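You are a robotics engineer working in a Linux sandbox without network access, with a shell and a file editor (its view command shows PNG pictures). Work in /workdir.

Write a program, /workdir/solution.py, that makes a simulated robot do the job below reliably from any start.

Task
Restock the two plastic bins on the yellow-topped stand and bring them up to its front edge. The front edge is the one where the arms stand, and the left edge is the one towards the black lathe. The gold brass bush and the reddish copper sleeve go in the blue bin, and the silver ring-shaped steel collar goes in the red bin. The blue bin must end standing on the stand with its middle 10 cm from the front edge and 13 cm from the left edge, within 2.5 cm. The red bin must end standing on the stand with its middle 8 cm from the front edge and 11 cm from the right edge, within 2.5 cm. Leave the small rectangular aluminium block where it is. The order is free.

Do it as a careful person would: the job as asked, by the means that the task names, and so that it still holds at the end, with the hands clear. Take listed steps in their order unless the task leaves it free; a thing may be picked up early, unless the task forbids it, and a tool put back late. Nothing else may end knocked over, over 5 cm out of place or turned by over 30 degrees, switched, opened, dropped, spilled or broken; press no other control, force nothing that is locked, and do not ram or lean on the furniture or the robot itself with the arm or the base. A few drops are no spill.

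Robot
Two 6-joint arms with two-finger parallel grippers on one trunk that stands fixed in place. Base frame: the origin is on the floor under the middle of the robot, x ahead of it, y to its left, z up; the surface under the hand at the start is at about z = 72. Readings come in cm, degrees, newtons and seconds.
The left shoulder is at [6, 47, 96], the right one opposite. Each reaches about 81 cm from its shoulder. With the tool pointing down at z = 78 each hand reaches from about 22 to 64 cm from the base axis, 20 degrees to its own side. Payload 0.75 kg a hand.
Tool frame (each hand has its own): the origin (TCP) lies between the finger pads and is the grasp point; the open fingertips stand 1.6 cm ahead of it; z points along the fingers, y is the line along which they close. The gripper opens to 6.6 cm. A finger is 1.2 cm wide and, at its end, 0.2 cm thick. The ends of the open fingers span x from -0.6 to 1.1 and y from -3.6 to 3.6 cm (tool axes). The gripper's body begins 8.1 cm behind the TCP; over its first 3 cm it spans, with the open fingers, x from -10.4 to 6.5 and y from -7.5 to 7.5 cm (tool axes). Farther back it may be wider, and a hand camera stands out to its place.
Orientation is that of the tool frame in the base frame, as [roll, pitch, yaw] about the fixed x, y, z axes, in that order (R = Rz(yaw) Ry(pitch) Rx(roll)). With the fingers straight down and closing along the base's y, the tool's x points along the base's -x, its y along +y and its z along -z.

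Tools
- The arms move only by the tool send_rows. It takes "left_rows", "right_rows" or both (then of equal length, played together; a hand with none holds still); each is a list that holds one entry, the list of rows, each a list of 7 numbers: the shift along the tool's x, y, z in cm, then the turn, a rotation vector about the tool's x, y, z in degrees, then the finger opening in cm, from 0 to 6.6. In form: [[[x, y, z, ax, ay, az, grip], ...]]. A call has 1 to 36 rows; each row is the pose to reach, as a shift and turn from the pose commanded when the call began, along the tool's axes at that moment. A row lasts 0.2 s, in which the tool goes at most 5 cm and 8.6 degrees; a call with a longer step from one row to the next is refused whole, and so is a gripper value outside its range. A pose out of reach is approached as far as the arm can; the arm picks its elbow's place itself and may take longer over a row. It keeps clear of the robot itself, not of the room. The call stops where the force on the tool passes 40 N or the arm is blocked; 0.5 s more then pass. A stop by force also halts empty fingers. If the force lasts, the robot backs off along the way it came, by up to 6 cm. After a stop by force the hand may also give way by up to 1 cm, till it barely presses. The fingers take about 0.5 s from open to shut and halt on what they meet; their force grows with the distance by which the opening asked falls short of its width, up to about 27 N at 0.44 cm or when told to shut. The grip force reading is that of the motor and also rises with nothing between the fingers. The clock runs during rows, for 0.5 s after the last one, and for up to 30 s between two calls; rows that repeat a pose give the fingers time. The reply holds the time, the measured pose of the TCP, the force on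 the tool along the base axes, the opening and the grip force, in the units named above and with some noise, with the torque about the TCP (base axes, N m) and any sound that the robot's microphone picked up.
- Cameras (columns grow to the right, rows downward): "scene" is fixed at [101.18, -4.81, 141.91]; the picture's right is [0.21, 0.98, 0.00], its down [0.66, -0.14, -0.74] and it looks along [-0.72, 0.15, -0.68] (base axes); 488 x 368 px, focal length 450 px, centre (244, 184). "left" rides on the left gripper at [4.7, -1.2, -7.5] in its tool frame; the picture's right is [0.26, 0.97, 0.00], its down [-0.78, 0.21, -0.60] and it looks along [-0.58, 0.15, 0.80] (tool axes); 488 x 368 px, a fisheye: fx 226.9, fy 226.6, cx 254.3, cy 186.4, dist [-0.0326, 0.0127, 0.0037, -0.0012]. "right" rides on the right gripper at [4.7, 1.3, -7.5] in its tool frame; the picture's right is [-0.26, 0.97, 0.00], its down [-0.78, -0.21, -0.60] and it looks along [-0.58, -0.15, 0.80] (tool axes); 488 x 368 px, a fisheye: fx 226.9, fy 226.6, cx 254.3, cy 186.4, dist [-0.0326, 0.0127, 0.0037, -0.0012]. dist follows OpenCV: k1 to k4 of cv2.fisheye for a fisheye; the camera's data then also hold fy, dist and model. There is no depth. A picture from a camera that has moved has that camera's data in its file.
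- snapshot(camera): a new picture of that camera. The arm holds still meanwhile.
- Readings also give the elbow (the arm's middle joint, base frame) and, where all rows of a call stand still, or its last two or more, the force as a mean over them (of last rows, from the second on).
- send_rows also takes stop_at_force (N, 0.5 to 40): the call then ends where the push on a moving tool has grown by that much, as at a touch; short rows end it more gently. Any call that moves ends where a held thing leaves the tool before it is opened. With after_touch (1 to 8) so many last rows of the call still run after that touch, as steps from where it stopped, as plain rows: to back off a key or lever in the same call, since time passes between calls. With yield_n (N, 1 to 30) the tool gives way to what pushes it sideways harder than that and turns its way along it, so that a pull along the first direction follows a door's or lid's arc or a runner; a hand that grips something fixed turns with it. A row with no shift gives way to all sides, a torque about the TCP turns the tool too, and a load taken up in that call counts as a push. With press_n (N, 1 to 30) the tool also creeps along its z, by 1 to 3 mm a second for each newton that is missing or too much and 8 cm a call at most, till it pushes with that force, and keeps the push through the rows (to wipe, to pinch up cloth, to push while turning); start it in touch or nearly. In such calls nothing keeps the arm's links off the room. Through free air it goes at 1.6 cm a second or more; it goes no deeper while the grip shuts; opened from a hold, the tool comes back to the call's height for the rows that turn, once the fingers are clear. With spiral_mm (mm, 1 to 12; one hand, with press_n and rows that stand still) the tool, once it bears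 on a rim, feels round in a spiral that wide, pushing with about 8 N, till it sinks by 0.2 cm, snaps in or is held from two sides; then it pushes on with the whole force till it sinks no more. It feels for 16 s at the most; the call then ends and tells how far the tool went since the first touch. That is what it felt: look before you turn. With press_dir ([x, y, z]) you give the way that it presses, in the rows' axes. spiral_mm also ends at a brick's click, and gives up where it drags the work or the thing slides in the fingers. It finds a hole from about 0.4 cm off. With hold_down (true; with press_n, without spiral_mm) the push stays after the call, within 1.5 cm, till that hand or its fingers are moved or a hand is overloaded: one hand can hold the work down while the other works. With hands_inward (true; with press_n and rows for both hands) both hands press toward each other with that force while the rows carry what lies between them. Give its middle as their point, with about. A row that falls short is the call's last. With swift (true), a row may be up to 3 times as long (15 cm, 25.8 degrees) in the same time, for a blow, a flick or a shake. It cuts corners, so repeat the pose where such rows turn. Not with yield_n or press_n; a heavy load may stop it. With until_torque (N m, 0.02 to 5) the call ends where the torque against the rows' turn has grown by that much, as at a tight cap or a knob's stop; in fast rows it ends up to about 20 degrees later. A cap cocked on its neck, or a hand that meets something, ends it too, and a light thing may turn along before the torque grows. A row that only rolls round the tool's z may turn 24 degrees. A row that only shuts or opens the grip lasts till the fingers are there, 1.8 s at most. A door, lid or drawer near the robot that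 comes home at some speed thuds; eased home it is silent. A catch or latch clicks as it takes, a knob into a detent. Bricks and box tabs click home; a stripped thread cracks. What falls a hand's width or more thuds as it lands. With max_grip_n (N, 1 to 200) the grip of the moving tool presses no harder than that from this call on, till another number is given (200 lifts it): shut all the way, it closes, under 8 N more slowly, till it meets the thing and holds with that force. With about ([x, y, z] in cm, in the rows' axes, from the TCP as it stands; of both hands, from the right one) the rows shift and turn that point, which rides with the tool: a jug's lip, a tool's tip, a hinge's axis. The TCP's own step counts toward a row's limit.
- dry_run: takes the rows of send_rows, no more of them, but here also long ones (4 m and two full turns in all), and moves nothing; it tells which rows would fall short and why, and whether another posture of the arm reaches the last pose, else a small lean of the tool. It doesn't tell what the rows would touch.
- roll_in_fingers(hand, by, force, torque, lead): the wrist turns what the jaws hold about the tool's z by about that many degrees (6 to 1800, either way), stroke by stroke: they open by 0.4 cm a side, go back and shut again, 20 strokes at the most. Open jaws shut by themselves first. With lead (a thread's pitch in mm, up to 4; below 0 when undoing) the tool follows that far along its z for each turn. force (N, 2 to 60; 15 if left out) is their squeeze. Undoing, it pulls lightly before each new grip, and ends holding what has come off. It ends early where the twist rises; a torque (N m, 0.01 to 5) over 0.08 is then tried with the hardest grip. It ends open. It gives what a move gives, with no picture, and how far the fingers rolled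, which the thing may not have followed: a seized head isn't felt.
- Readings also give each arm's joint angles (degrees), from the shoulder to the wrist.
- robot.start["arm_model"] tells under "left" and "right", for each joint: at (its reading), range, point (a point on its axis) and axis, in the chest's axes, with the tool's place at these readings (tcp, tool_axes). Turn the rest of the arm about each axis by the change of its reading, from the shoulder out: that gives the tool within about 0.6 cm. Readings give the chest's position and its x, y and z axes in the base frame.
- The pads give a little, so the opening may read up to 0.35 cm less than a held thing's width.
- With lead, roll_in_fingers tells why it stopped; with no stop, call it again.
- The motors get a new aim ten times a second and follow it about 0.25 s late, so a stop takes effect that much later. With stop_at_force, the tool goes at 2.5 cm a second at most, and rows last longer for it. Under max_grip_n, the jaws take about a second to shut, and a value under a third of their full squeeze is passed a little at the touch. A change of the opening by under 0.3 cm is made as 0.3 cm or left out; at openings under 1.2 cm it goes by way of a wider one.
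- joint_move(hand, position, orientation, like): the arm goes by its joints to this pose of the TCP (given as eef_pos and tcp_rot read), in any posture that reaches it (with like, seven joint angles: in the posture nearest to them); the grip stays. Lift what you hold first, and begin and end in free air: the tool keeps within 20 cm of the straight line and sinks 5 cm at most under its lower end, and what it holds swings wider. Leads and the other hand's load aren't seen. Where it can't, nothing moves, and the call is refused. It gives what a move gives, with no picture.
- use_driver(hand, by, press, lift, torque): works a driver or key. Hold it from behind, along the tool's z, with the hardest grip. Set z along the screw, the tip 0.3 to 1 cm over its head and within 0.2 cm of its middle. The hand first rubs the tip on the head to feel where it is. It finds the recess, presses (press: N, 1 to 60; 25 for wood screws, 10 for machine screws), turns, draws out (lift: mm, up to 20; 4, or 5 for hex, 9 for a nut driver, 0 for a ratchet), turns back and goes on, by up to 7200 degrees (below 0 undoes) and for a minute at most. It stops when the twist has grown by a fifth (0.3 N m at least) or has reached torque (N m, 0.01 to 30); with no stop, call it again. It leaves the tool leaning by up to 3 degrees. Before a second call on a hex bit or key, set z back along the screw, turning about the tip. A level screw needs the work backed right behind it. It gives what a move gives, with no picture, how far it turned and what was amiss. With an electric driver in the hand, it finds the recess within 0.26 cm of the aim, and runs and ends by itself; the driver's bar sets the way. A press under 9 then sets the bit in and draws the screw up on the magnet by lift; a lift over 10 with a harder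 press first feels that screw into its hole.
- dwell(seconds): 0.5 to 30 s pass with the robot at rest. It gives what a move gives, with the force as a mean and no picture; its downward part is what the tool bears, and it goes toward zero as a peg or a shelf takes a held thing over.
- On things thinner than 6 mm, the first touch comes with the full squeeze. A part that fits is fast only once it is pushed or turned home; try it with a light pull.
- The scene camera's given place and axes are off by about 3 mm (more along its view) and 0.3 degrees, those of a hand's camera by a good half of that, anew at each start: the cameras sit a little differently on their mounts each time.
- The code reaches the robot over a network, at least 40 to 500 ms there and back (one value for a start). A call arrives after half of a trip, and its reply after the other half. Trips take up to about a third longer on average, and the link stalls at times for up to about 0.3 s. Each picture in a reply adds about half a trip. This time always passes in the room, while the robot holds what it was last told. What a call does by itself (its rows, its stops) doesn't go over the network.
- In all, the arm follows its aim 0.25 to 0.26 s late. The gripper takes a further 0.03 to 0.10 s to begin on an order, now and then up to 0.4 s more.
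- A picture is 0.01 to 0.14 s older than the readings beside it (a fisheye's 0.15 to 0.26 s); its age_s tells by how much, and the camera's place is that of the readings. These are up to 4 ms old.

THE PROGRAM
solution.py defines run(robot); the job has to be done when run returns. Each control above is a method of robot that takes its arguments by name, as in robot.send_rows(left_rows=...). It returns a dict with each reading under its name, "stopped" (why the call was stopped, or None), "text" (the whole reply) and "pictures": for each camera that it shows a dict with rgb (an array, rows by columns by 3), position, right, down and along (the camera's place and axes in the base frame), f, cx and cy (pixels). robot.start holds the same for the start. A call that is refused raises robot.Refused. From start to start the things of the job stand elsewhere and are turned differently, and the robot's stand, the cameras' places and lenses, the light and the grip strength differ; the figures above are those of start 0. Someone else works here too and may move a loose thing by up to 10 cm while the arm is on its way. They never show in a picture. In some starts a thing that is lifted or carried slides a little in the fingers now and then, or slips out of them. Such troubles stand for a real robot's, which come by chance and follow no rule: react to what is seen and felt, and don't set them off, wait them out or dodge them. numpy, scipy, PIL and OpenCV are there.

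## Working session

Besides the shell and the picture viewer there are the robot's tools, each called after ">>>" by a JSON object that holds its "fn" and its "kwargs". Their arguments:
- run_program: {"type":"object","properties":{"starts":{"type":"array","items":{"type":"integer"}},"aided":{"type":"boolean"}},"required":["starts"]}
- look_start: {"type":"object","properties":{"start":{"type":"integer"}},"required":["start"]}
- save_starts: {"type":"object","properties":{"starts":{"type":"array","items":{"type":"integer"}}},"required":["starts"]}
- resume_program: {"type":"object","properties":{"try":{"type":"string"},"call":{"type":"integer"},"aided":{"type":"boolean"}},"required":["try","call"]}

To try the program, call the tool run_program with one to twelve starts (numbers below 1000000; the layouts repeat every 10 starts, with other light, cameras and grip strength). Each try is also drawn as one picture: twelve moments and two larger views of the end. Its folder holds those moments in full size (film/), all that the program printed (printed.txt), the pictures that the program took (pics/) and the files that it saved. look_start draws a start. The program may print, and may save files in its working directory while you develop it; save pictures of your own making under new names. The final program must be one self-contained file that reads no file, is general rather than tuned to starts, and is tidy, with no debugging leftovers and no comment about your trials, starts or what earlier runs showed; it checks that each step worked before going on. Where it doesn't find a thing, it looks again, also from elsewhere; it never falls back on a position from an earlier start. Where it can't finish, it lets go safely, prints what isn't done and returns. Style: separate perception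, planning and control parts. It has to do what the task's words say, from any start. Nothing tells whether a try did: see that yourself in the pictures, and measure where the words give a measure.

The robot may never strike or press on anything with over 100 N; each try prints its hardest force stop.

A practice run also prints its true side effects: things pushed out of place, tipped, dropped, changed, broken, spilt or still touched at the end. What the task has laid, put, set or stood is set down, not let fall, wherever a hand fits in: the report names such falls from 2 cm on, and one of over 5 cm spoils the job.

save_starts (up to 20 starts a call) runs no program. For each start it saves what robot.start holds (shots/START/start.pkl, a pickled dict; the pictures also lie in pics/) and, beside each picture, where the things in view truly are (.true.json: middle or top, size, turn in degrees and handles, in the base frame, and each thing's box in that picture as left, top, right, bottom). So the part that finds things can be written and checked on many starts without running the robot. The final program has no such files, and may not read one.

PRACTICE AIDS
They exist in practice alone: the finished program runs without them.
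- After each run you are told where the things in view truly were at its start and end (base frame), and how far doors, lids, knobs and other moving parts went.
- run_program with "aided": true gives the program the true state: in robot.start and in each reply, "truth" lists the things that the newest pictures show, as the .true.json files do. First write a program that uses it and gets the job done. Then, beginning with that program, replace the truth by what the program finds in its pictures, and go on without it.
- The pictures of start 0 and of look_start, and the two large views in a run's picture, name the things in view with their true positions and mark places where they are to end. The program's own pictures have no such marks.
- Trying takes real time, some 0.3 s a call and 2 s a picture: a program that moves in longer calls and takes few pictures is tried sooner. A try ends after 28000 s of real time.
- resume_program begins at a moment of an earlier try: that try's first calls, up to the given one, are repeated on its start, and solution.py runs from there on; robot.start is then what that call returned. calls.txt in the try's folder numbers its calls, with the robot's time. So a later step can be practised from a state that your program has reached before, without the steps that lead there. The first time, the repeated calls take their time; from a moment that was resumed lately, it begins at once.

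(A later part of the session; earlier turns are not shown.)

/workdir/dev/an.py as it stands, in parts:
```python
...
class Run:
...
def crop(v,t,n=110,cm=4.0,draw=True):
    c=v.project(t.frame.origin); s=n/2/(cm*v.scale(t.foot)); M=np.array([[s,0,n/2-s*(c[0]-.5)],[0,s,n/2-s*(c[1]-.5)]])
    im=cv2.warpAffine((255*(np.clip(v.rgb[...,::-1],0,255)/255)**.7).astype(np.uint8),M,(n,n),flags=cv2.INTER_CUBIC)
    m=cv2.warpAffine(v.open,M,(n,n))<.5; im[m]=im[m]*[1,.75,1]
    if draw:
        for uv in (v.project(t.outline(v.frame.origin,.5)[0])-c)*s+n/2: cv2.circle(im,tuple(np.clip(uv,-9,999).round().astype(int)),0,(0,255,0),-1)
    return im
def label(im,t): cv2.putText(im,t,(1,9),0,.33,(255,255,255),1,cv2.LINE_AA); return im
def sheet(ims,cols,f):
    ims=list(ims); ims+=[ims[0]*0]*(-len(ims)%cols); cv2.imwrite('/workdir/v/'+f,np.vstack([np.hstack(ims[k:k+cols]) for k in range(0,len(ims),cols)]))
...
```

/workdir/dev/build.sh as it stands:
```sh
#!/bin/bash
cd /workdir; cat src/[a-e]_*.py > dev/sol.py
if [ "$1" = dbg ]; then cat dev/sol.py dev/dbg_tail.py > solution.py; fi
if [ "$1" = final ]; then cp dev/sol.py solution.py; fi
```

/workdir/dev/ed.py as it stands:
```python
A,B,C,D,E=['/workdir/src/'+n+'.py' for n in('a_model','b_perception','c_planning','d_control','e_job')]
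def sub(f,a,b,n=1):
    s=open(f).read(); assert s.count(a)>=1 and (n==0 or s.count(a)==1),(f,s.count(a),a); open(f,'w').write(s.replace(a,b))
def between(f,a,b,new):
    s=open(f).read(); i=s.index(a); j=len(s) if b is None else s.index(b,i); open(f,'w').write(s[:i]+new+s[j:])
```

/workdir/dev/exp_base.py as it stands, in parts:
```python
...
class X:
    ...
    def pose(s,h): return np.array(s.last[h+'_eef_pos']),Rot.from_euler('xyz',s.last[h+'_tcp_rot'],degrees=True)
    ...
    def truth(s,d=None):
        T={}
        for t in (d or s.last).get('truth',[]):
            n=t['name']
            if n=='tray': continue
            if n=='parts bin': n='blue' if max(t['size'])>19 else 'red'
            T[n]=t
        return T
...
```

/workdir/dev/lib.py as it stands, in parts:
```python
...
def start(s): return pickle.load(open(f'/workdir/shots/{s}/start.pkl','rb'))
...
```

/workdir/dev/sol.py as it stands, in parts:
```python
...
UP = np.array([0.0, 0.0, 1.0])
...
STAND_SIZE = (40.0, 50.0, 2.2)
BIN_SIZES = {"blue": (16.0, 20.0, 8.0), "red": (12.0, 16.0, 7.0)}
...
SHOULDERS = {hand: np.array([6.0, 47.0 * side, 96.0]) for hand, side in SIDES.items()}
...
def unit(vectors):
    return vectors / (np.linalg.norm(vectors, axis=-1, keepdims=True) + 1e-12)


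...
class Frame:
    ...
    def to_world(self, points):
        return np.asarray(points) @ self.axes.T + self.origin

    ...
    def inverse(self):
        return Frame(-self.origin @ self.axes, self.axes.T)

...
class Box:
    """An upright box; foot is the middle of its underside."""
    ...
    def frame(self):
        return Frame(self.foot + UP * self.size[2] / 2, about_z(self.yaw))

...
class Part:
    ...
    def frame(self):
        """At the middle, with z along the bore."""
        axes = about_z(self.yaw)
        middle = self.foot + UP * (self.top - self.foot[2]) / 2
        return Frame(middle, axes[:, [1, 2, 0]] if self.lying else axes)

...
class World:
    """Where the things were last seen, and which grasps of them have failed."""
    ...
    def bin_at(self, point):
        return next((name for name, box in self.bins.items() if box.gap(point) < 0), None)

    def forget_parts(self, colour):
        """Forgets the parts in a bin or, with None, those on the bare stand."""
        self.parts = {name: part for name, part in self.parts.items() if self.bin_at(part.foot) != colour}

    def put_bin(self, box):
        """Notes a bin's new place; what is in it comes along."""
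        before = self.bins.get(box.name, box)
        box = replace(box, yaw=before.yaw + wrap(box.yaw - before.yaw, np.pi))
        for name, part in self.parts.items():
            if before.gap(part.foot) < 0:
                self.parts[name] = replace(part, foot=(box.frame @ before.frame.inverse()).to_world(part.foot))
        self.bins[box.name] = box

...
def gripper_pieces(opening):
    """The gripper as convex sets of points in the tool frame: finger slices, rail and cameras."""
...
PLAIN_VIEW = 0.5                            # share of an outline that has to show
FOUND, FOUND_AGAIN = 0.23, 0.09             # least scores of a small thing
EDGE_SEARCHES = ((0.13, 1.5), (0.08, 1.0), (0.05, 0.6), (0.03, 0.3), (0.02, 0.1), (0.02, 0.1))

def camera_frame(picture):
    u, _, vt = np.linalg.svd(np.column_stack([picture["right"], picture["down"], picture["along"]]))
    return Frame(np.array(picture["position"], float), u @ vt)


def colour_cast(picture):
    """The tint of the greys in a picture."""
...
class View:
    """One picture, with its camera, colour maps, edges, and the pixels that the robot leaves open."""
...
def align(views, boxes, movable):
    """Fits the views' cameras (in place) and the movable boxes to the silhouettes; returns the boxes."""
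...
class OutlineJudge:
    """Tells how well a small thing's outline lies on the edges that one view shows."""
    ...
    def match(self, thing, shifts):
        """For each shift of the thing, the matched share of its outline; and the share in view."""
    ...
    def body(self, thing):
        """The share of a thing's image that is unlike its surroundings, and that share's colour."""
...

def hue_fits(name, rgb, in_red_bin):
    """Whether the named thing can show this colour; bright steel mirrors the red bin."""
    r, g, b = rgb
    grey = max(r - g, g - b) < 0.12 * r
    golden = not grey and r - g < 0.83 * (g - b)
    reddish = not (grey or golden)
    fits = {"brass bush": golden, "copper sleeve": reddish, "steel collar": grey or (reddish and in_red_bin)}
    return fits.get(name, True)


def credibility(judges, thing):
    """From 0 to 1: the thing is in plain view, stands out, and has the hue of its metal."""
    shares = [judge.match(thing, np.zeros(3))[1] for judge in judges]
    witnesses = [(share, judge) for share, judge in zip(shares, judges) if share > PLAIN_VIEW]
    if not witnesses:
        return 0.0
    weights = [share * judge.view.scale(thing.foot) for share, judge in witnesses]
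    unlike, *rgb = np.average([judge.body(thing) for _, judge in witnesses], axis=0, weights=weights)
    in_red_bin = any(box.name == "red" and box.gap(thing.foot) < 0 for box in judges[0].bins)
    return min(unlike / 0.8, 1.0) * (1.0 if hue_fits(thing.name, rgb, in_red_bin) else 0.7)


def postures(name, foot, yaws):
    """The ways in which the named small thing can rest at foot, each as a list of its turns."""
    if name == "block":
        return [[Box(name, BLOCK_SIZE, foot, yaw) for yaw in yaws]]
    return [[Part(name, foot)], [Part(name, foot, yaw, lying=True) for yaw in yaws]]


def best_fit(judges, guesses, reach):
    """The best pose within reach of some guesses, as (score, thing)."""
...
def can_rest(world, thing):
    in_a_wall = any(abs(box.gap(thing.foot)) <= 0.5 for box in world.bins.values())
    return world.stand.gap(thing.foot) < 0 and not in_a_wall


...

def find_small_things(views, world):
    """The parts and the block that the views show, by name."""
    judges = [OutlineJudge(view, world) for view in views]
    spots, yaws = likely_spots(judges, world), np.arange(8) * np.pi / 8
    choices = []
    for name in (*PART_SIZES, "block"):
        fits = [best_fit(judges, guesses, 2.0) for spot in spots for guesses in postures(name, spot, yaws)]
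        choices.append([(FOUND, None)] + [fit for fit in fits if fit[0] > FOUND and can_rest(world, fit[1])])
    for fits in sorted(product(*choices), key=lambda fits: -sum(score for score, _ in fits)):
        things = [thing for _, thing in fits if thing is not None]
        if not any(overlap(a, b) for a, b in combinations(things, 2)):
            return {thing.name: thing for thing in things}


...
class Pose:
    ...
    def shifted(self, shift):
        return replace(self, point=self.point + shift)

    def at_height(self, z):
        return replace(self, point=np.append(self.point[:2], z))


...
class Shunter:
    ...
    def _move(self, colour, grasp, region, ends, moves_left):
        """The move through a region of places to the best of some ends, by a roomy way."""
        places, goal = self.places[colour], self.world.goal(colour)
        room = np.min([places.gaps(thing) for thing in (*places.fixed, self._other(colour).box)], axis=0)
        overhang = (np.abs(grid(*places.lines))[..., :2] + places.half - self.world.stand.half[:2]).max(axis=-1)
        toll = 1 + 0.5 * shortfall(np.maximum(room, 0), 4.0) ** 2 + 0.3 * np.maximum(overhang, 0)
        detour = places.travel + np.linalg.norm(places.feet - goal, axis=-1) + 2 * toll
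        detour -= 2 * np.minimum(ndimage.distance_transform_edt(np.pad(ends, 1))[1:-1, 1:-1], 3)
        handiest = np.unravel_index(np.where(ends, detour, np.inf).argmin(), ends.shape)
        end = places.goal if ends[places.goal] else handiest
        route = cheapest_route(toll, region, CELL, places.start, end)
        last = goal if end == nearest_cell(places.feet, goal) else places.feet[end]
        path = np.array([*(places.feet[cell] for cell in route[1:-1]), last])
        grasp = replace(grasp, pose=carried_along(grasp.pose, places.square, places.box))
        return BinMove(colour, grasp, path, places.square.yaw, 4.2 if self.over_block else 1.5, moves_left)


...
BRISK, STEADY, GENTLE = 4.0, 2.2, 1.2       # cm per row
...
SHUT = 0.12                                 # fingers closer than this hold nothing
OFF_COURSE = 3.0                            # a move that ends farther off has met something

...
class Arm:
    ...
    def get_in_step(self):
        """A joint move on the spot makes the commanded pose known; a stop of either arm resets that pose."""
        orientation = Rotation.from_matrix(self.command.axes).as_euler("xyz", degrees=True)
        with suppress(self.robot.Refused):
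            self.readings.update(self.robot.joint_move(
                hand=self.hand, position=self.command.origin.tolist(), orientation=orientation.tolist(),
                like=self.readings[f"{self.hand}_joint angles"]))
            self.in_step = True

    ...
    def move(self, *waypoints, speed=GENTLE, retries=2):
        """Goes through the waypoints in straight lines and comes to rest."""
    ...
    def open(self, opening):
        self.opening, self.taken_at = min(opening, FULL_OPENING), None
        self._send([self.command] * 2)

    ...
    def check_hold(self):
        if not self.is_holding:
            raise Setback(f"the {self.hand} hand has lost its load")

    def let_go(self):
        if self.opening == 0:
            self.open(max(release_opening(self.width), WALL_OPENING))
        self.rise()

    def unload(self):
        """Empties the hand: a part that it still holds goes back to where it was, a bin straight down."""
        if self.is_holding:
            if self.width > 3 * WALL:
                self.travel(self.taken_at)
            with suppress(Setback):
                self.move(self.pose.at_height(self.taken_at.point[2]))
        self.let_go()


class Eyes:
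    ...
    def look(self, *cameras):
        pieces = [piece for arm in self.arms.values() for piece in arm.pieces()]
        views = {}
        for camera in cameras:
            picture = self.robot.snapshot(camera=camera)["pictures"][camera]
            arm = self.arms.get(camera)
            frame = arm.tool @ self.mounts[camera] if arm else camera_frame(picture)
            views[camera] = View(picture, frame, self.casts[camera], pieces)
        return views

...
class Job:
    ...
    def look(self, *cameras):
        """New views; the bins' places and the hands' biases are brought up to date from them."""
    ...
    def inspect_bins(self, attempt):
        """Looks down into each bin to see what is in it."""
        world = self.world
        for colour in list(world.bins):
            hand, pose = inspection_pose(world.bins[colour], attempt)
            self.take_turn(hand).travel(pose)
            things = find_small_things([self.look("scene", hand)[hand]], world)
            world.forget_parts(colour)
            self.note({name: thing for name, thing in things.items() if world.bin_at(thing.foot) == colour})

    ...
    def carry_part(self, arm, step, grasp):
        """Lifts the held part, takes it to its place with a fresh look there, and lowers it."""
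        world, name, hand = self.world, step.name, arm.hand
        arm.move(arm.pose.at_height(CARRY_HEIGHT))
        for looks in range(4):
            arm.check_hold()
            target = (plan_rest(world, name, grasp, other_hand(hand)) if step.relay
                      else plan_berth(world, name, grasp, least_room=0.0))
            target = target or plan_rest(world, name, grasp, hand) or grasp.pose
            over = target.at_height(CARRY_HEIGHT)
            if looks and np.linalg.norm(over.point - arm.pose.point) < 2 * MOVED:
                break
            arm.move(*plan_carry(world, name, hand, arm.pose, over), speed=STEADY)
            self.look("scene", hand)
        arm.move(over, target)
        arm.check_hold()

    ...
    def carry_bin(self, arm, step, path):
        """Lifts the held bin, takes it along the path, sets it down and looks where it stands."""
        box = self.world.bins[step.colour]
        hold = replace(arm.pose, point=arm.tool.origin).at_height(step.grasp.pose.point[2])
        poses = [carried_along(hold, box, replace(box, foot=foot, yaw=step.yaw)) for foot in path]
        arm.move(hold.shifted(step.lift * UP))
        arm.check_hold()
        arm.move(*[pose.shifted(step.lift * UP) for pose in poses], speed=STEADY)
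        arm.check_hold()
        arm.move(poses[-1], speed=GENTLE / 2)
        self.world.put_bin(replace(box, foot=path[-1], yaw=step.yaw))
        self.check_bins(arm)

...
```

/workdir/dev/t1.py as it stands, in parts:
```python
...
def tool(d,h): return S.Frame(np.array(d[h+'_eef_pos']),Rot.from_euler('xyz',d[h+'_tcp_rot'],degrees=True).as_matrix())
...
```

View /workdir/v/a.png

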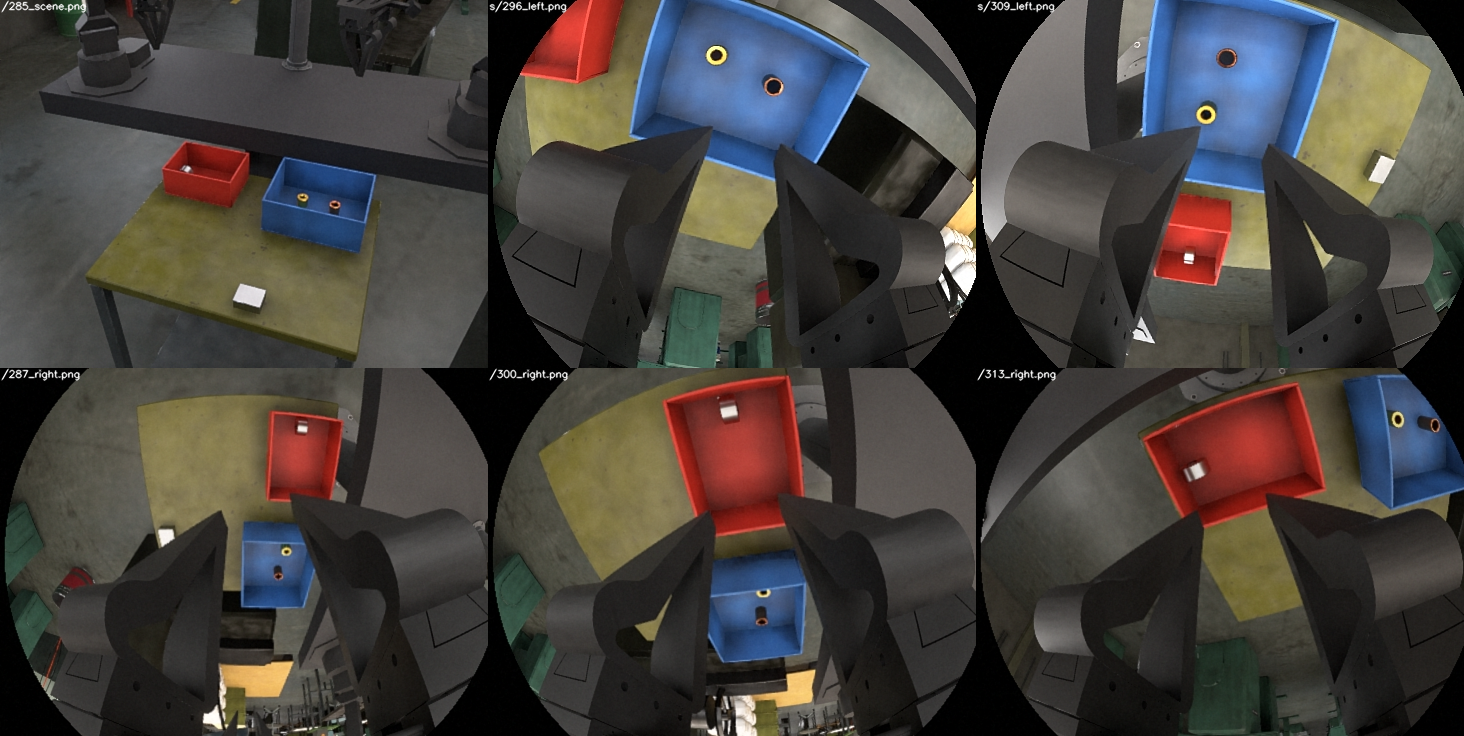

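```bash
cd /workdir/dev; export OMP_NUM_THREADS=1 OPENBLAS_NUM_THREADS=1; cat > pv.py <<'E'
from an import *
import json
def pic(d,n):
    f,=glob.glob(f'/workdir/runs/{d}/pics/{n}*.png'); p=json.load(open(f[:-3]+'json')); p['rgb']=cv2.imread(f)[...,::-1].copy(); return p,f.split('_')[-1][:-4]
d0=start(0); MOUNT={h:tool(d0,h).inverse()@S.camera_frame(d0['pictures'][h]) for h in S.SIDES}
def mk(d,n,w=3.0):
    p,c=pic(d,'%03d'%n); F=S.camera_frame(p); pcs=[(F@MOUNT[c].inverse()).to_world(q) for q in S.gripper_pieces(w)] if c in MOUNT else []
    return S.View(p,F,S.colour_cast(pic(d,'000_'+c)[0]),pcs)
def world(st,b,r):
    return S.World(stand=S.Box('stand',S.STAND_SIZE,np.r_[st,72-S.STAND_SIZE[2]]),bins={'blue':S.Box('blue',S.BIN_SIZES['blue'],np.r_[b,72.]),'red':S.Box('red',S.BIN_SIZES['red'],np.r_[r,72.])})
if __name__=='__main__':
  ims=[]
  for n in (282,300,313,215,233):
    W=world([40,5],[30.1,17.5],[27.5,-8.7]); v=mk('011_start8877',n); S.align([v],{'stand':W.stand,**W.bins},[]); J=[S.OutlineJudge(v,W)]
    o=[]
    for name in (*S.PART_SIZES,'block'):
        sc,t=S.best_fit(J,S.postures(name,np.r_[27.7,-14.3,72.4],np.arange(8)*np.pi/8)[-1],2.0); b=J[0].body(t)
        o.append(f'{name[:2]} {sc:.2f} c{S.credibility(J,t):.2f} sh{J[0].match(t,np.zeros(3))[1]:.2f} u{b[0]:.2f} {(b[1]-b[2])/b[1]:.2f},{(b[2]-b[3])/b[1]:.2f}')
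        if name[0] in 'sc' and n>250: ims.append(label(crop(v,t,200),name))
    print(n,*o,{k[:2]:t.foot[:2].round().tolist() for k,t in S.find_small_things([v],W).items()},sep=' | ')
  sheet(ims,6,'a.png')
E
python pv.py; python -c "
from t1 import *
print({k:v.get('size') for k,v in truth(0).items()})"
```

```text
282 | br 0.22 c0.70 sh1.00 u0.87 0.14,-0.04 | co 0.31 c1.00 sh0.78 u0.91 0.14,-0.05 | st 0.16 c0.65 sh1.00 u0.52 0.08,-0.05 | bl 0.09 c0.56 sh0.67 u0.45 0.19,-0.04 | {'co': [28.0, -14.0], 'bl': [56.0, 11.0]}
300 | br 0.21 c0.70 sh1.00 u0.84 0.12,-0.05 | co 0.31 c1.00 sh0.79 u0.87 0.19,-0.04 | st 0.13 c0.60 sh1.00 u0.48 0.08,-0.05 | bl 0.11 c0.46 sh0.70 u0.37 0.26,-0.03 | {'co': [29.0, 21.0], 'st': [28.0, -15.0]}
313 | br 0.19 c0.70 sh0.82 u0.90 0.13,-0.05 | co 0.30 c1.00 sh0.77 u0.97 0.12,-0.05 | st 0.23 c0.98 sh0.76 u0.79 0.16,-0.04 | bl 0.07 c0.50 sh0.60 u0.40 0.17,-0.04 | {'br': [28.0, 14.0], 'co': [28.0, -14.0]}
215 | br 0.21 c0.70 sh0.83 u0.88 0.13,-0.04 | co 0.31 c1.00 sh0.79 u0.91 0.13,-0.05 | st 0.24 c1.00 sh0.77 u0.90 0.21,-0.03 | bl 0.08 c0.49 sh0.72 u0.39 0.18,-0.03 | {'co': [28.0, -14.0], 'bl': [56.0, 11.0]}
233 | br 0.21 c0.70 sh0.86 u0.91 0.13,-0.05 | co 0.30 c1.00 sh0.78 u0.90 0.14,-0.05 | st 0.26 c1.00 sh0.74 u0.92 0.21,-0.03 | bl 0.11 c0.57 sh0.72 u0.45 0.21,-0.03 | {'co': [28.0, -14.0], 'bl': [56.0, 11.0]}
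{'brass bush': [2.4, 2.4, 2.4], 'copper sleeve': [2.2, 2.2, 3.2], 'steel collar': [3.6, 3.6, 1.8], 'blue': [16.0, 20.0, 8.0], 'yellow stand top': [46.0, 36.0], 'red': [12.0, 16.0, 7.0], 'aluminium block': [4.8, 3.8, 2.0]}
```

View /workdir/v/a.png

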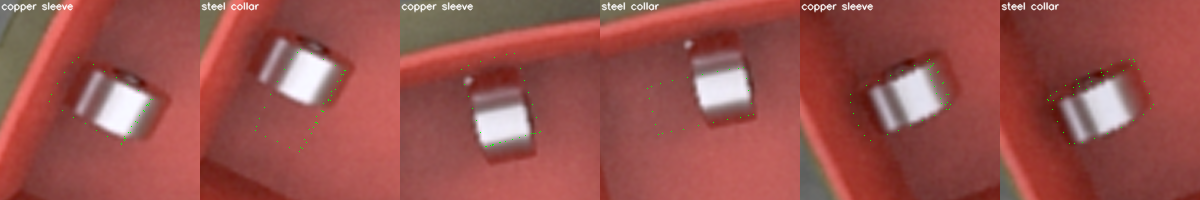

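```bash
cd /workdir/dev; export OMP_NUM_THREADS=1 OPENBLAS_NUM_THREADS=1; cat > seq.py <<'E'
from pv import *
def seq(d):
    F=sorted(f for f in glob.glob(f'/workdir/runs/{d}/pics/*.png') if '/000_' not in f); k=0; o=[]
    for l in open(f'/workdir/runs/{d}/calls.txt'):
        w=l.split()
        if w[-1]=='snapshot':
            n=F[k].split('/')[-1][:3]; k+=1; p,c=pic(d,n)
            if c in MOUNT: o.append(f'<{n}{c[0]} '+','.join('%.0f'%x for x in (S.camera_frame(p)@MOUNT[c].inverse()).origin)+'>')
        elif w[-1]=='joint_move': o.append(f' J{w[0]} ')
        else: o.append('.')
    import re; print(d,re.sub(r'<(\d+)l [^>]*,1\d\d><\d+r [^>]*>',r'\nS\1',''.join(o)))
for d in sys.argv[1:]: seq(d)
E
python seq.py 011_start1100 011_start9988 011_start5544
```

```text
011_start1100  J1 . J3 ...
S010. J11 ...<019l 31,-11,83>.<022l 30,-11,77>.<024l 30,-11,74>...<031l 51,24,85>.....
S040. J35 ...<050r 39,-7,83>..<054r 39,-6,78>.<057r 40,-7,78>...<063r 30,-6,79>....
S070. J61 ...<079l 36,21,83>.<082l 36,22,78>.<084l 36,21,74>...<091l 37,-2,85>.....
S099. J85 ...<107l 43,9,83>.<110l 43,10,78>.<112l 43,10,74>.<114l 43,9,74>...<120l 37,-7,85>.....
S128. J111 ...<137l 37,3,84>..<141l 37,3,78>.<144l 37,3,78>...... J130 ..
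S156. J137 ...<165l 50,32,83>..<169l 50,32,77>.<172l 50,32,77>...<177l 28,-1,77>....
S183. J163 ...<192l 37,18,84>..<196l 37,18,78>.<199l 37,18,78>...<204l 38,17,78>....
S210..<215l 30,17,93>..<219r 29,-9,93>.
011_start9988  J1 . J3 ...
S010. J11 ...<019l 42,13,83>.<022l 42,14,77>.<024l 42,14,74>...<031l 58,26,84>.....
S040. J35 ...<049r 39,7,83>.<052r 39,6,78>.<054r 39,7,74>...<061r 57,-8,85>.....
S070. J59 ...<079r 34,11,83>.<082r 35,11,78>.<084r 34,11,74>...<091r 52,-3,84>.....
S099. J83 ...<108l 54,6,84>..<112l 54,6,78>.<115l 54,6,78>.... J100 ..
S125. J107 ...<134l 54,7,83>..<138l 54,7,78>.<141l 54,7,78>...<146l 30,31,79>....
S152. J133 ...<161l 58,33,82>..<165l 57,33,77>.<168l 57,33,77>...<173l 33,4,77>...<178l 34,5,77>....
S184. J164 ...<192l 38,22,84>..<196l 38,22,78>.<199l 38,22,78>...<204l 43,22,78>....
S210..<215l 36,23,93>..<219r 34,-5,93>.
011_start5544  J1 . J3 ...
S010. J11 ...<019l 39,-8,83>.<022l 39,-8,78>.<024l 39,-8,74>...<031l 62,21,85>.....
S040. J35 ...<050r 54,-10,83>..<054r 54,-10,78>.<057r 54,-10,78>...<062r 48,-11,79>....
S069. J61 ...<078r 42,6,83>.<081r 42,6,78>.<083r 42,6,74>...<090r 59,-13,85>.....
S098. J85 ...<107r 48,-11,84>..<111r 48,-11,78>.<114r 48,-11,78>...<119r 33,1,78>....
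S126. J111 ...<134l 39,27,83>.<137l 39,27,78>.<139l 40,27,74>...<145l 41,3,85>.....
S153. J135 ...<162l 33,1,84>..<166l 33,1,78>.<169l 33,1,78>...<174l 27,22,78>....
S180. J161 ...<189l 62,28,83>..<193l 62,28,77>.<196l 62,28,77>...<201l 38,-2,78>.....
S208. J188 ...<216l 43,22,84>..<220l 43,22,78>.<223l 43,22,78>...<228l 48,17,78>....
S234. J214 ...<242r 46,-9,83>..<246r 46,-9,77>.<249r 46,-9,77>...<254r 44,-9,77>....
S260..<265l 40,16,93>..<269r 38,-9,93>.
```

```bash
cd /workdir/dev; export OMP_NUM_THREADS=1 OPENBLAS_NUM_THREADS=1; sed -n 121,131p ../runs/011_start1100/calls.txt | tr '\n' ';'; cp ../solution.py /workdir/dev/final_v1.py
cat > ../solution.py <<'E'
def run(robot):
    d = robot.start
    print({k: d[k] for k in ('left_eef_pos', 'left_tcp_rot', 'left_contact_force', 'left_gripper_width', 'left_joint angles')})
    d = robot.snapshot(camera='left'); d = robot.snapshot(camera='scene')
    print([t for t in d['truth'] if 'bin' in str(t)])
E
```

```text
121 186.9 s send_rows;122 187.1 s snapshot;123 187.3 s snapshot;124 189.0 s send_rows;125 192.5 s send_rows;126 194.0 s send_rows;127 195.3 s send_rows;128 196.6 s send_rows;129 198.4 s send_rows;130 199.3 s joint_move;131 203.0 s send_rows;
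```

>>> {"fn": "resume_program", "kwargs": {"try": "011_start1100", "call": 125, "aided": true}}

```text
start 1100: the program ran to its end; ended at 193 s after 2 calls; force stops 0; side effects: tray is still touched; picture: runs/012_start1100/film.png
truly, at the start (base frame, cm): brass bush middle [42.9, 9.8, 73.2], turned -102.0 degrees; tray top [47.4, -6.5, 72.4], turned 0.0 degrees; copper sleeve middle [35.5, 22.0, 73.6], turned 169.0 degrees; steel collar middle [30.6, -10.9, 72.9], turned 76.0 degrees; tray top [50.0, 24.2, 72.4], turned 0.0 degrees; parts bin middle [47.4, -6.5, 76.0], turned 0.0 degrees; yellow stand top top [40.0, 5.0, 72.0], turned -90.0 degrees; parts bin middle [50.0, 24.2, 75.5], turned 0.0 degrees; aluminium block middle [56.0, 11.8, 73.0], turned -90.0 degrees
truly, at the end (base frame, cm): brass bush middle [28.6, 17.3, 73.6], turned -96.0 degrees; tray top [28.5, 18.9, 72.4], turned 1.0 degrees; copper sleeve middle [27.2, 24.6, 74.0], turned 125.0 degrees; steel collar middle [50.8, 24.6, 73.3], turned 135.0 degrees; tray top [50.0, 24.2, 72.4], turned 0.0 degrees; parts bin middle [28.5, 18.9, 76.0], turned 1.0 degrees; yellow stand top top [40.0, 5.0, 72.0], turned -90.0 degrees; parts bin middle [50.0, 24.2, 75.5], turned 0.0 degrees; aluminium block middle [56.0, 11.8, 73.0], turned -90.0 degrees
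{'left_eef_pos': [27.93, 28.41, 79.69], 'left_tcp_rot': [179.3, 1.2, 177.3], 'left_contact_force': [8.7, -7.9, -2.6], 'left_gripper_width': 0.35, 'left_joint angles': [41.2, 10.8, 0.0, 134.5, -2.2, 34.2, 40.3]}
[{'name': 'parts bin', 'centre': [28.5, 18.9, 76.0], 'size': [16.0, 20.0, 8.0], 'yaw': 1.0, 'tilt': 0, 'foot_top_z': [72.0, 80.0]}, {'name': 'parts bin', 'centre': [50.0, 24.2, 75.5], 'size': [12.0, 16.0, 7.0], 'yaw': 0.0, 'tilt': 0, 'foot_top_z': [72.0, 79.0]}]
```

```bash
cd /workdir/dev; cp final_v1.py ../solution.py; python - <<'E'
import glob,cv2,numpy as np
from an import sheet,label
R='/workdir/runs/'
sel=[R+'011_start1100/pics/144_left.png',sorted(glob.glob(R+'012*/pics/*left.png'))[-1],R+'011_start5544/pics/196_left.png',R+'011_start5544/pics/201_left.png']
sheet([label(cv2.imread(f),f[14:]) for f in sel],2,'a.png')
E
```

```text
(no output)
```

View /workdir/v/a.png

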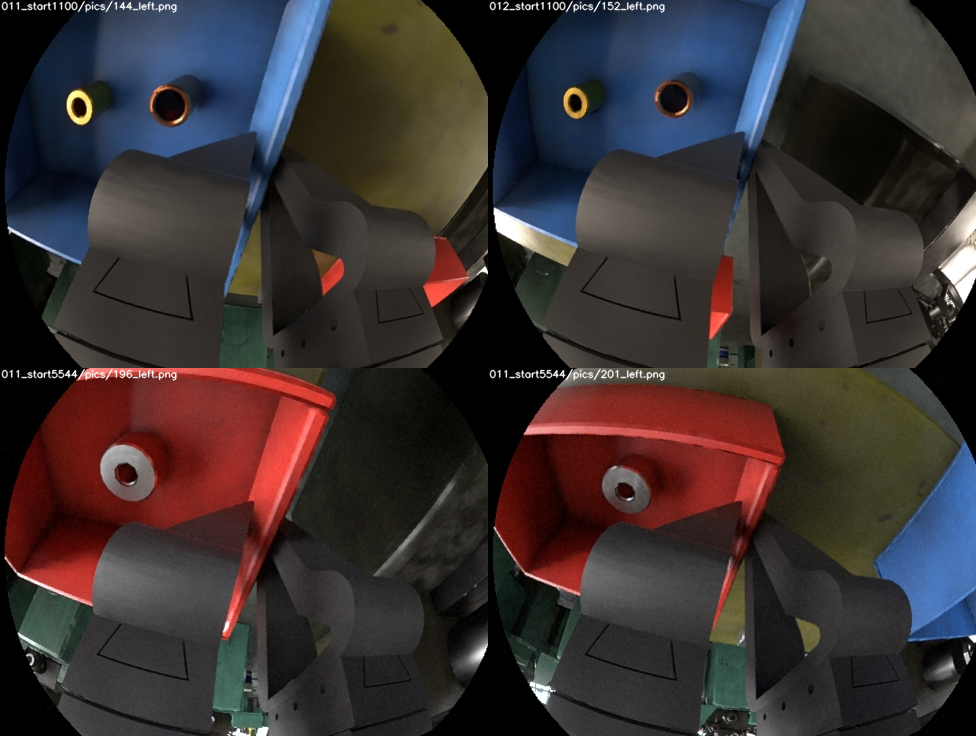

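```bash
cd /workdir/dev; export OMP_NUM_THREADS=1 OPENBLAS_NUM_THREADS=1; python - <<'E'
from an import *
G={}
for d in sorted(glob.glob('/workdir/runs/0[01][05679]*')):
    r=Run(d.split('/')[-1]); last={}
    for k,e in enumerate(r.L):
        if e[0]=='move':
            h=e[1]; z=e[3]['origin'][2]; F=r.R[k][h+'_contact_force']; w=r.R[k][h+'_gripper_width']
            kind='empty' if e[8]>0 else 'bin' if w<1 else 'part'
            way='down' if z<last.get(h,0)-.5 else 'up' if z>last.get(h,0)+.5 else 'level'
            if z<86: G.setdefault((kind,way),[]).append((F[2],np.linalg.norm(F)))
            last[h]=z
for k,v in sorted(G.items()): v=np.array(v); print(k,len(v),'Fz',np.percentile(v[:,0],[0,5,50,95,99,100]),'|F|',np.percentile(v[:,1],[50,95,100]))
E
```

```text
('bin', 'down') 176 Fz [-8.20  3.58  5.80 19.45 29.18 34.70] |F| [  8.11  25.99  35.56]
('bin', 'level') 177 Fz [-13.30 -12.00  -5.70   1.14   3.82   4.50] |F| [ 23.08  31.71  36.64]
('bin', 'up') 191 Fz [-15.70 -13.50 -11.60  -0.10   1.21   2.90] |F| [ 14.07  32.49  40.22]
('empty', 'down') 776 Fz [-5.30  4.20  5.40  7.20  9.60 20.60] |F| [  7.54  25.11  35.27]
('empty', 'level') 188 Fz [-8.00 -4.60  1.10  6.03  9.70 19.80] |F| [ 18.83  31.78  36.70]
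('empty', 'up') 5 Fz [-10.30  -9.20   4.80   6.74   6.87   6.90] |F| [ 26.79  35.81  37.09]
('part', 'down') 115 Fz [  3.30   4.30   7.60  12.36  14.87  19.60] |F| [ 21.73  30.43  32.37]
('part', 'level') 119 Fz [-5.00 -2.51 -1.30  1.20  5.80  8.40] |F| [ 29.50  34.82  36.48]
('part', 'up') 118 Fz [-12.20 -11.40  -9.75  -8.29  -3.86  -2.40] |F| [ 10.15  12.35  33.06]
```

```bash
cd /workdir/dev; export OMP_NUM_THREADS=1 OPENBLAS_NUM_THREADS=1; python - <<'E'
from ed import *
between(B,"def hue_fits(","def credibility",'''def hue_fit(name, rgb, in_red_bin):
    """Up to 1: how well a colour suits the named thing. Bright steel mirrors the red bin."""
    r, g, b = np.array(rgb) / (rgb[0] + 1e-9)
    warmth = g - b if in_red_bin else max(r - g, g - b)
    if name == "block":
        return 1.0
    if name == "steel collar":
        return np.interp(warmth, (0.10, 0.22), (1.0, 0.4))
    likelier = "copper sleeve" if r - g > 0.83 * (g - b) else "brass bush"
    return np.interp(warmth, (0.02, 0.14), (0.4, 1.0)) * (1.0 if name == likelier else 0.75)


''')
sub(B,"(1.0 if hue_fits(thing.name, rgb, in_red_bin) else 0.7)","hue_fit(thing.name, rgb, in_red_bin)")
sub(B,'''def find_small_things(views, world):
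    """The parts and the block that the views show, by name."""''','''def find_small_things(views, world, expected=()):
    """The parts and the block that the views show, by name; the expected ones need less proof."""''')
sub(B,"""        choices.append([(FOUND, None)] + [fit for fit in fits if fit[0] > FOUND and can_rest(world, fit[1])])
""","""        least = FOUND_AS_EXPECTED if name in expected else FOUND
        choices.append([(least, None)] + [fit for fit in fits if fit[0] > least and can_rest(world, fit[1])])
""")
between(B,"FOUND, FOUND_AGAIN =","EDGE_SEARCHES","""FOUND = 0.23                                # least score of a small thing
FOUND_AS_EXPECTED = 0.16                    # in the bin where it is known to be
FOUND_AGAIN = 0.09                          # from close by, where it has just been seen
""")
sub(A,'''    def forget_parts(self, colour):
        """Forgets the parts in a bin or, with None, those on the bare stand."""
        self.parts = {name: part for name, part in self.parts.items() if self.bin_at(part.foot) != colour}
''','''    def parts_in(self, colour):
        """The names of the parts in a bin or, with None, of those on the bare stand."""
        return [name for name, part in self.parts.items() if self.bin_at(part.foot) == colour]

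    def forget_parts(self, colour):
        for name in self.parts_in(colour):
            del self.parts[name]
''')
between(A,"        for name, part in self.parts.items():\n            if before.gap","        self.bins[box.name] = box","""        motion = box.frame @ before.frame.inverse()
        for name in self.parts_in(box.name):
            self.parts[name] = replace(self.parts[name], foot=motion.to_world(self.parts[name].foot))
""")
sub(E,"""[self.look("scene", hand)[hand]], world)""","""[self.look("scene", hand)[hand]], world, world.parts_in(colour))""")
sub(D,"""OFF_COURSE = 3.0 ""","""BORNE = 11.0                                # N; more upward force than friction alone reads
OFF_COURSE = 3.0 """)
sub(D,'''    def let_go(self):''','''    def lift(self, pose):
        """Goes up to a pose and a little outward, so that the frictions of shoulder and elbow don't add up."""
        self.move(pose.shifted(0.25 * unit((pose.point - SHOULDERS[self.hand]) * [1, 1, 0])))
        self.check_hold()

    def set_down(self, pose):
        """Lowers the load to a pose, at last by small steps, and only till something is felt to bear it."""
        for height in (1.5, 1.0, 0.5, 0.0):
            if self.readings[f"{self.hand}_contact_force"][2] > BORNE:
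                return
            if pose.point[2] + height < self.pose.point[2] - 0.1:
                self.move(pose.shifted(height * UP))

    def let_go(self):''')
sub(D,"self.move(self.pose.at_height(self.taken_at.point[2]))","self.set_down(self.pose.at_height(self.taken_at.point[2]))")
sub(E,"""        arm.move(over, target)
""","""        arm.move(over, over.shifted(-UP))
        arm.set_down(target)
""")
sub(E,"""        arm.move(hold.shifted(step.lift * UP))
        arm.check_hold()
""","""        arm.lift(hold.shifted(step.lift * UP))
""")
sub(E,"arm.move(poses[-1], speed=GENTLE / 2)","arm.set_down(poses[-1])")
sub(C,"4.2 if self.over_block","4.7 if self.over_block")
E
./build.sh dbg; time python evs.py '0[01][079]*' sa; sed -i 's/S.find_small_things(\[v\],W)/S.find_small_things([v],W,["steel collar"])/' pv.py; python pv.py
```

```text
009_start35 #481I st10.6L
010_start31 #438I co26.6L
010_start30 #290S br4.2(stale) #484a old 0.6True new 0.1True
010_start38 #501S br5.6(stale) #501S co5.5(stale) #513I br5.5(stale) #513I co5.3(stale)
010_start37 #505a old 2.5True new 0.2True #512a old 0.2True new NoneNone
[ 790  792   10    7  253    0]
282 | br 0.10 c0.30 sh1.00 u0.87 0.14,-0.04 | co 0.13 c0.40 sh0.78 u0.91 0.14,-0.05 | st 0.16 c0.65 sh1.00 u0.52 0.08,-0.05 | bl 0.09 c0.56 sh0.67 u0.45 0.19,-0.04 | {'st': [28.0, -15.0], 'bl': [56.0, 11.0]}
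300 | br 0.09 c0.30 sh1.00 u0.84 0.12,-0.05 | co 0.13 c0.40 sh0.79 u0.87 0.19,-0.04 | st 0.13 c0.60 sh1.00 u0.48 0.08,-0.05 | bl 0.11 c0.46 sh0.70 u0.37 0.26,-0.03 | {'co': [29.0, 21.0], 'st': [28.0, -15.0]}
313 | br 0.08 c0.30 sh0.82 u0.90 0.13,-0.05 | co 0.12 c0.40 sh0.77 u0.97 0.12,-0.05 | st 0.23 c0.98 sh0.76 u0.79 0.16,-0.04 | bl 0.07 c0.50 sh0.60 u0.40 0.17,-0.04 | {'br': [28.0, 14.0], 'st': [28.0, -14.0]}
215 | br 0.09 c0.30 sh0.83 u0.88 0.13,-0.04 | co 0.12 c0.40 sh0.79 u0.91 0.13,-0.05 | st 0.24 c1.00 sh0.77 u0.90 0.21,-0.03 | bl 0.08 c0.49 sh0.72 u0.39 0.18,-0.03 | {'st': [28.0, -15.0], 'bl': [56.0, 11.0]}
233 | br 0.09 c0.30 sh0.86 u0.91 0.13,-0.05 | co 0.12 c0.40 sh0.78 u0.90 0.14,-0.05 | st 0.26 c1.00 sh0.74 u0.92 0.21,-0.03 | bl 0.11 c0.57 sh0.72 u0.45 0.21,-0.03 | {'st': [28.0, -15.0], 'bl': [56.0, 11.0]}
real	2m50.391s
user	5m32.343s
sys	0m0.379s
```

```bash
cd /workdir/dev; python - <<'E'
from ed import *
between(D,"        for height in (1.5, 1.0, 0.5, 0.0):","    def let_go",'''        for height in (1.5, 1.0, 0.5, 0.0):
            if pose.point[2] + height < self.pose.point[2] - 0.1:
                self.move(pose.shifted(height * UP))
                if self.readings[f"{self.hand}_contact_force"][2] > BORNE:
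                    return

''')
sub(E,"arm.move(over, over.shifted(-UP))","arm.move(over)")
E
./build.sh dbg; cd ..; python -c "import solution"
```

```text
(no output)
```

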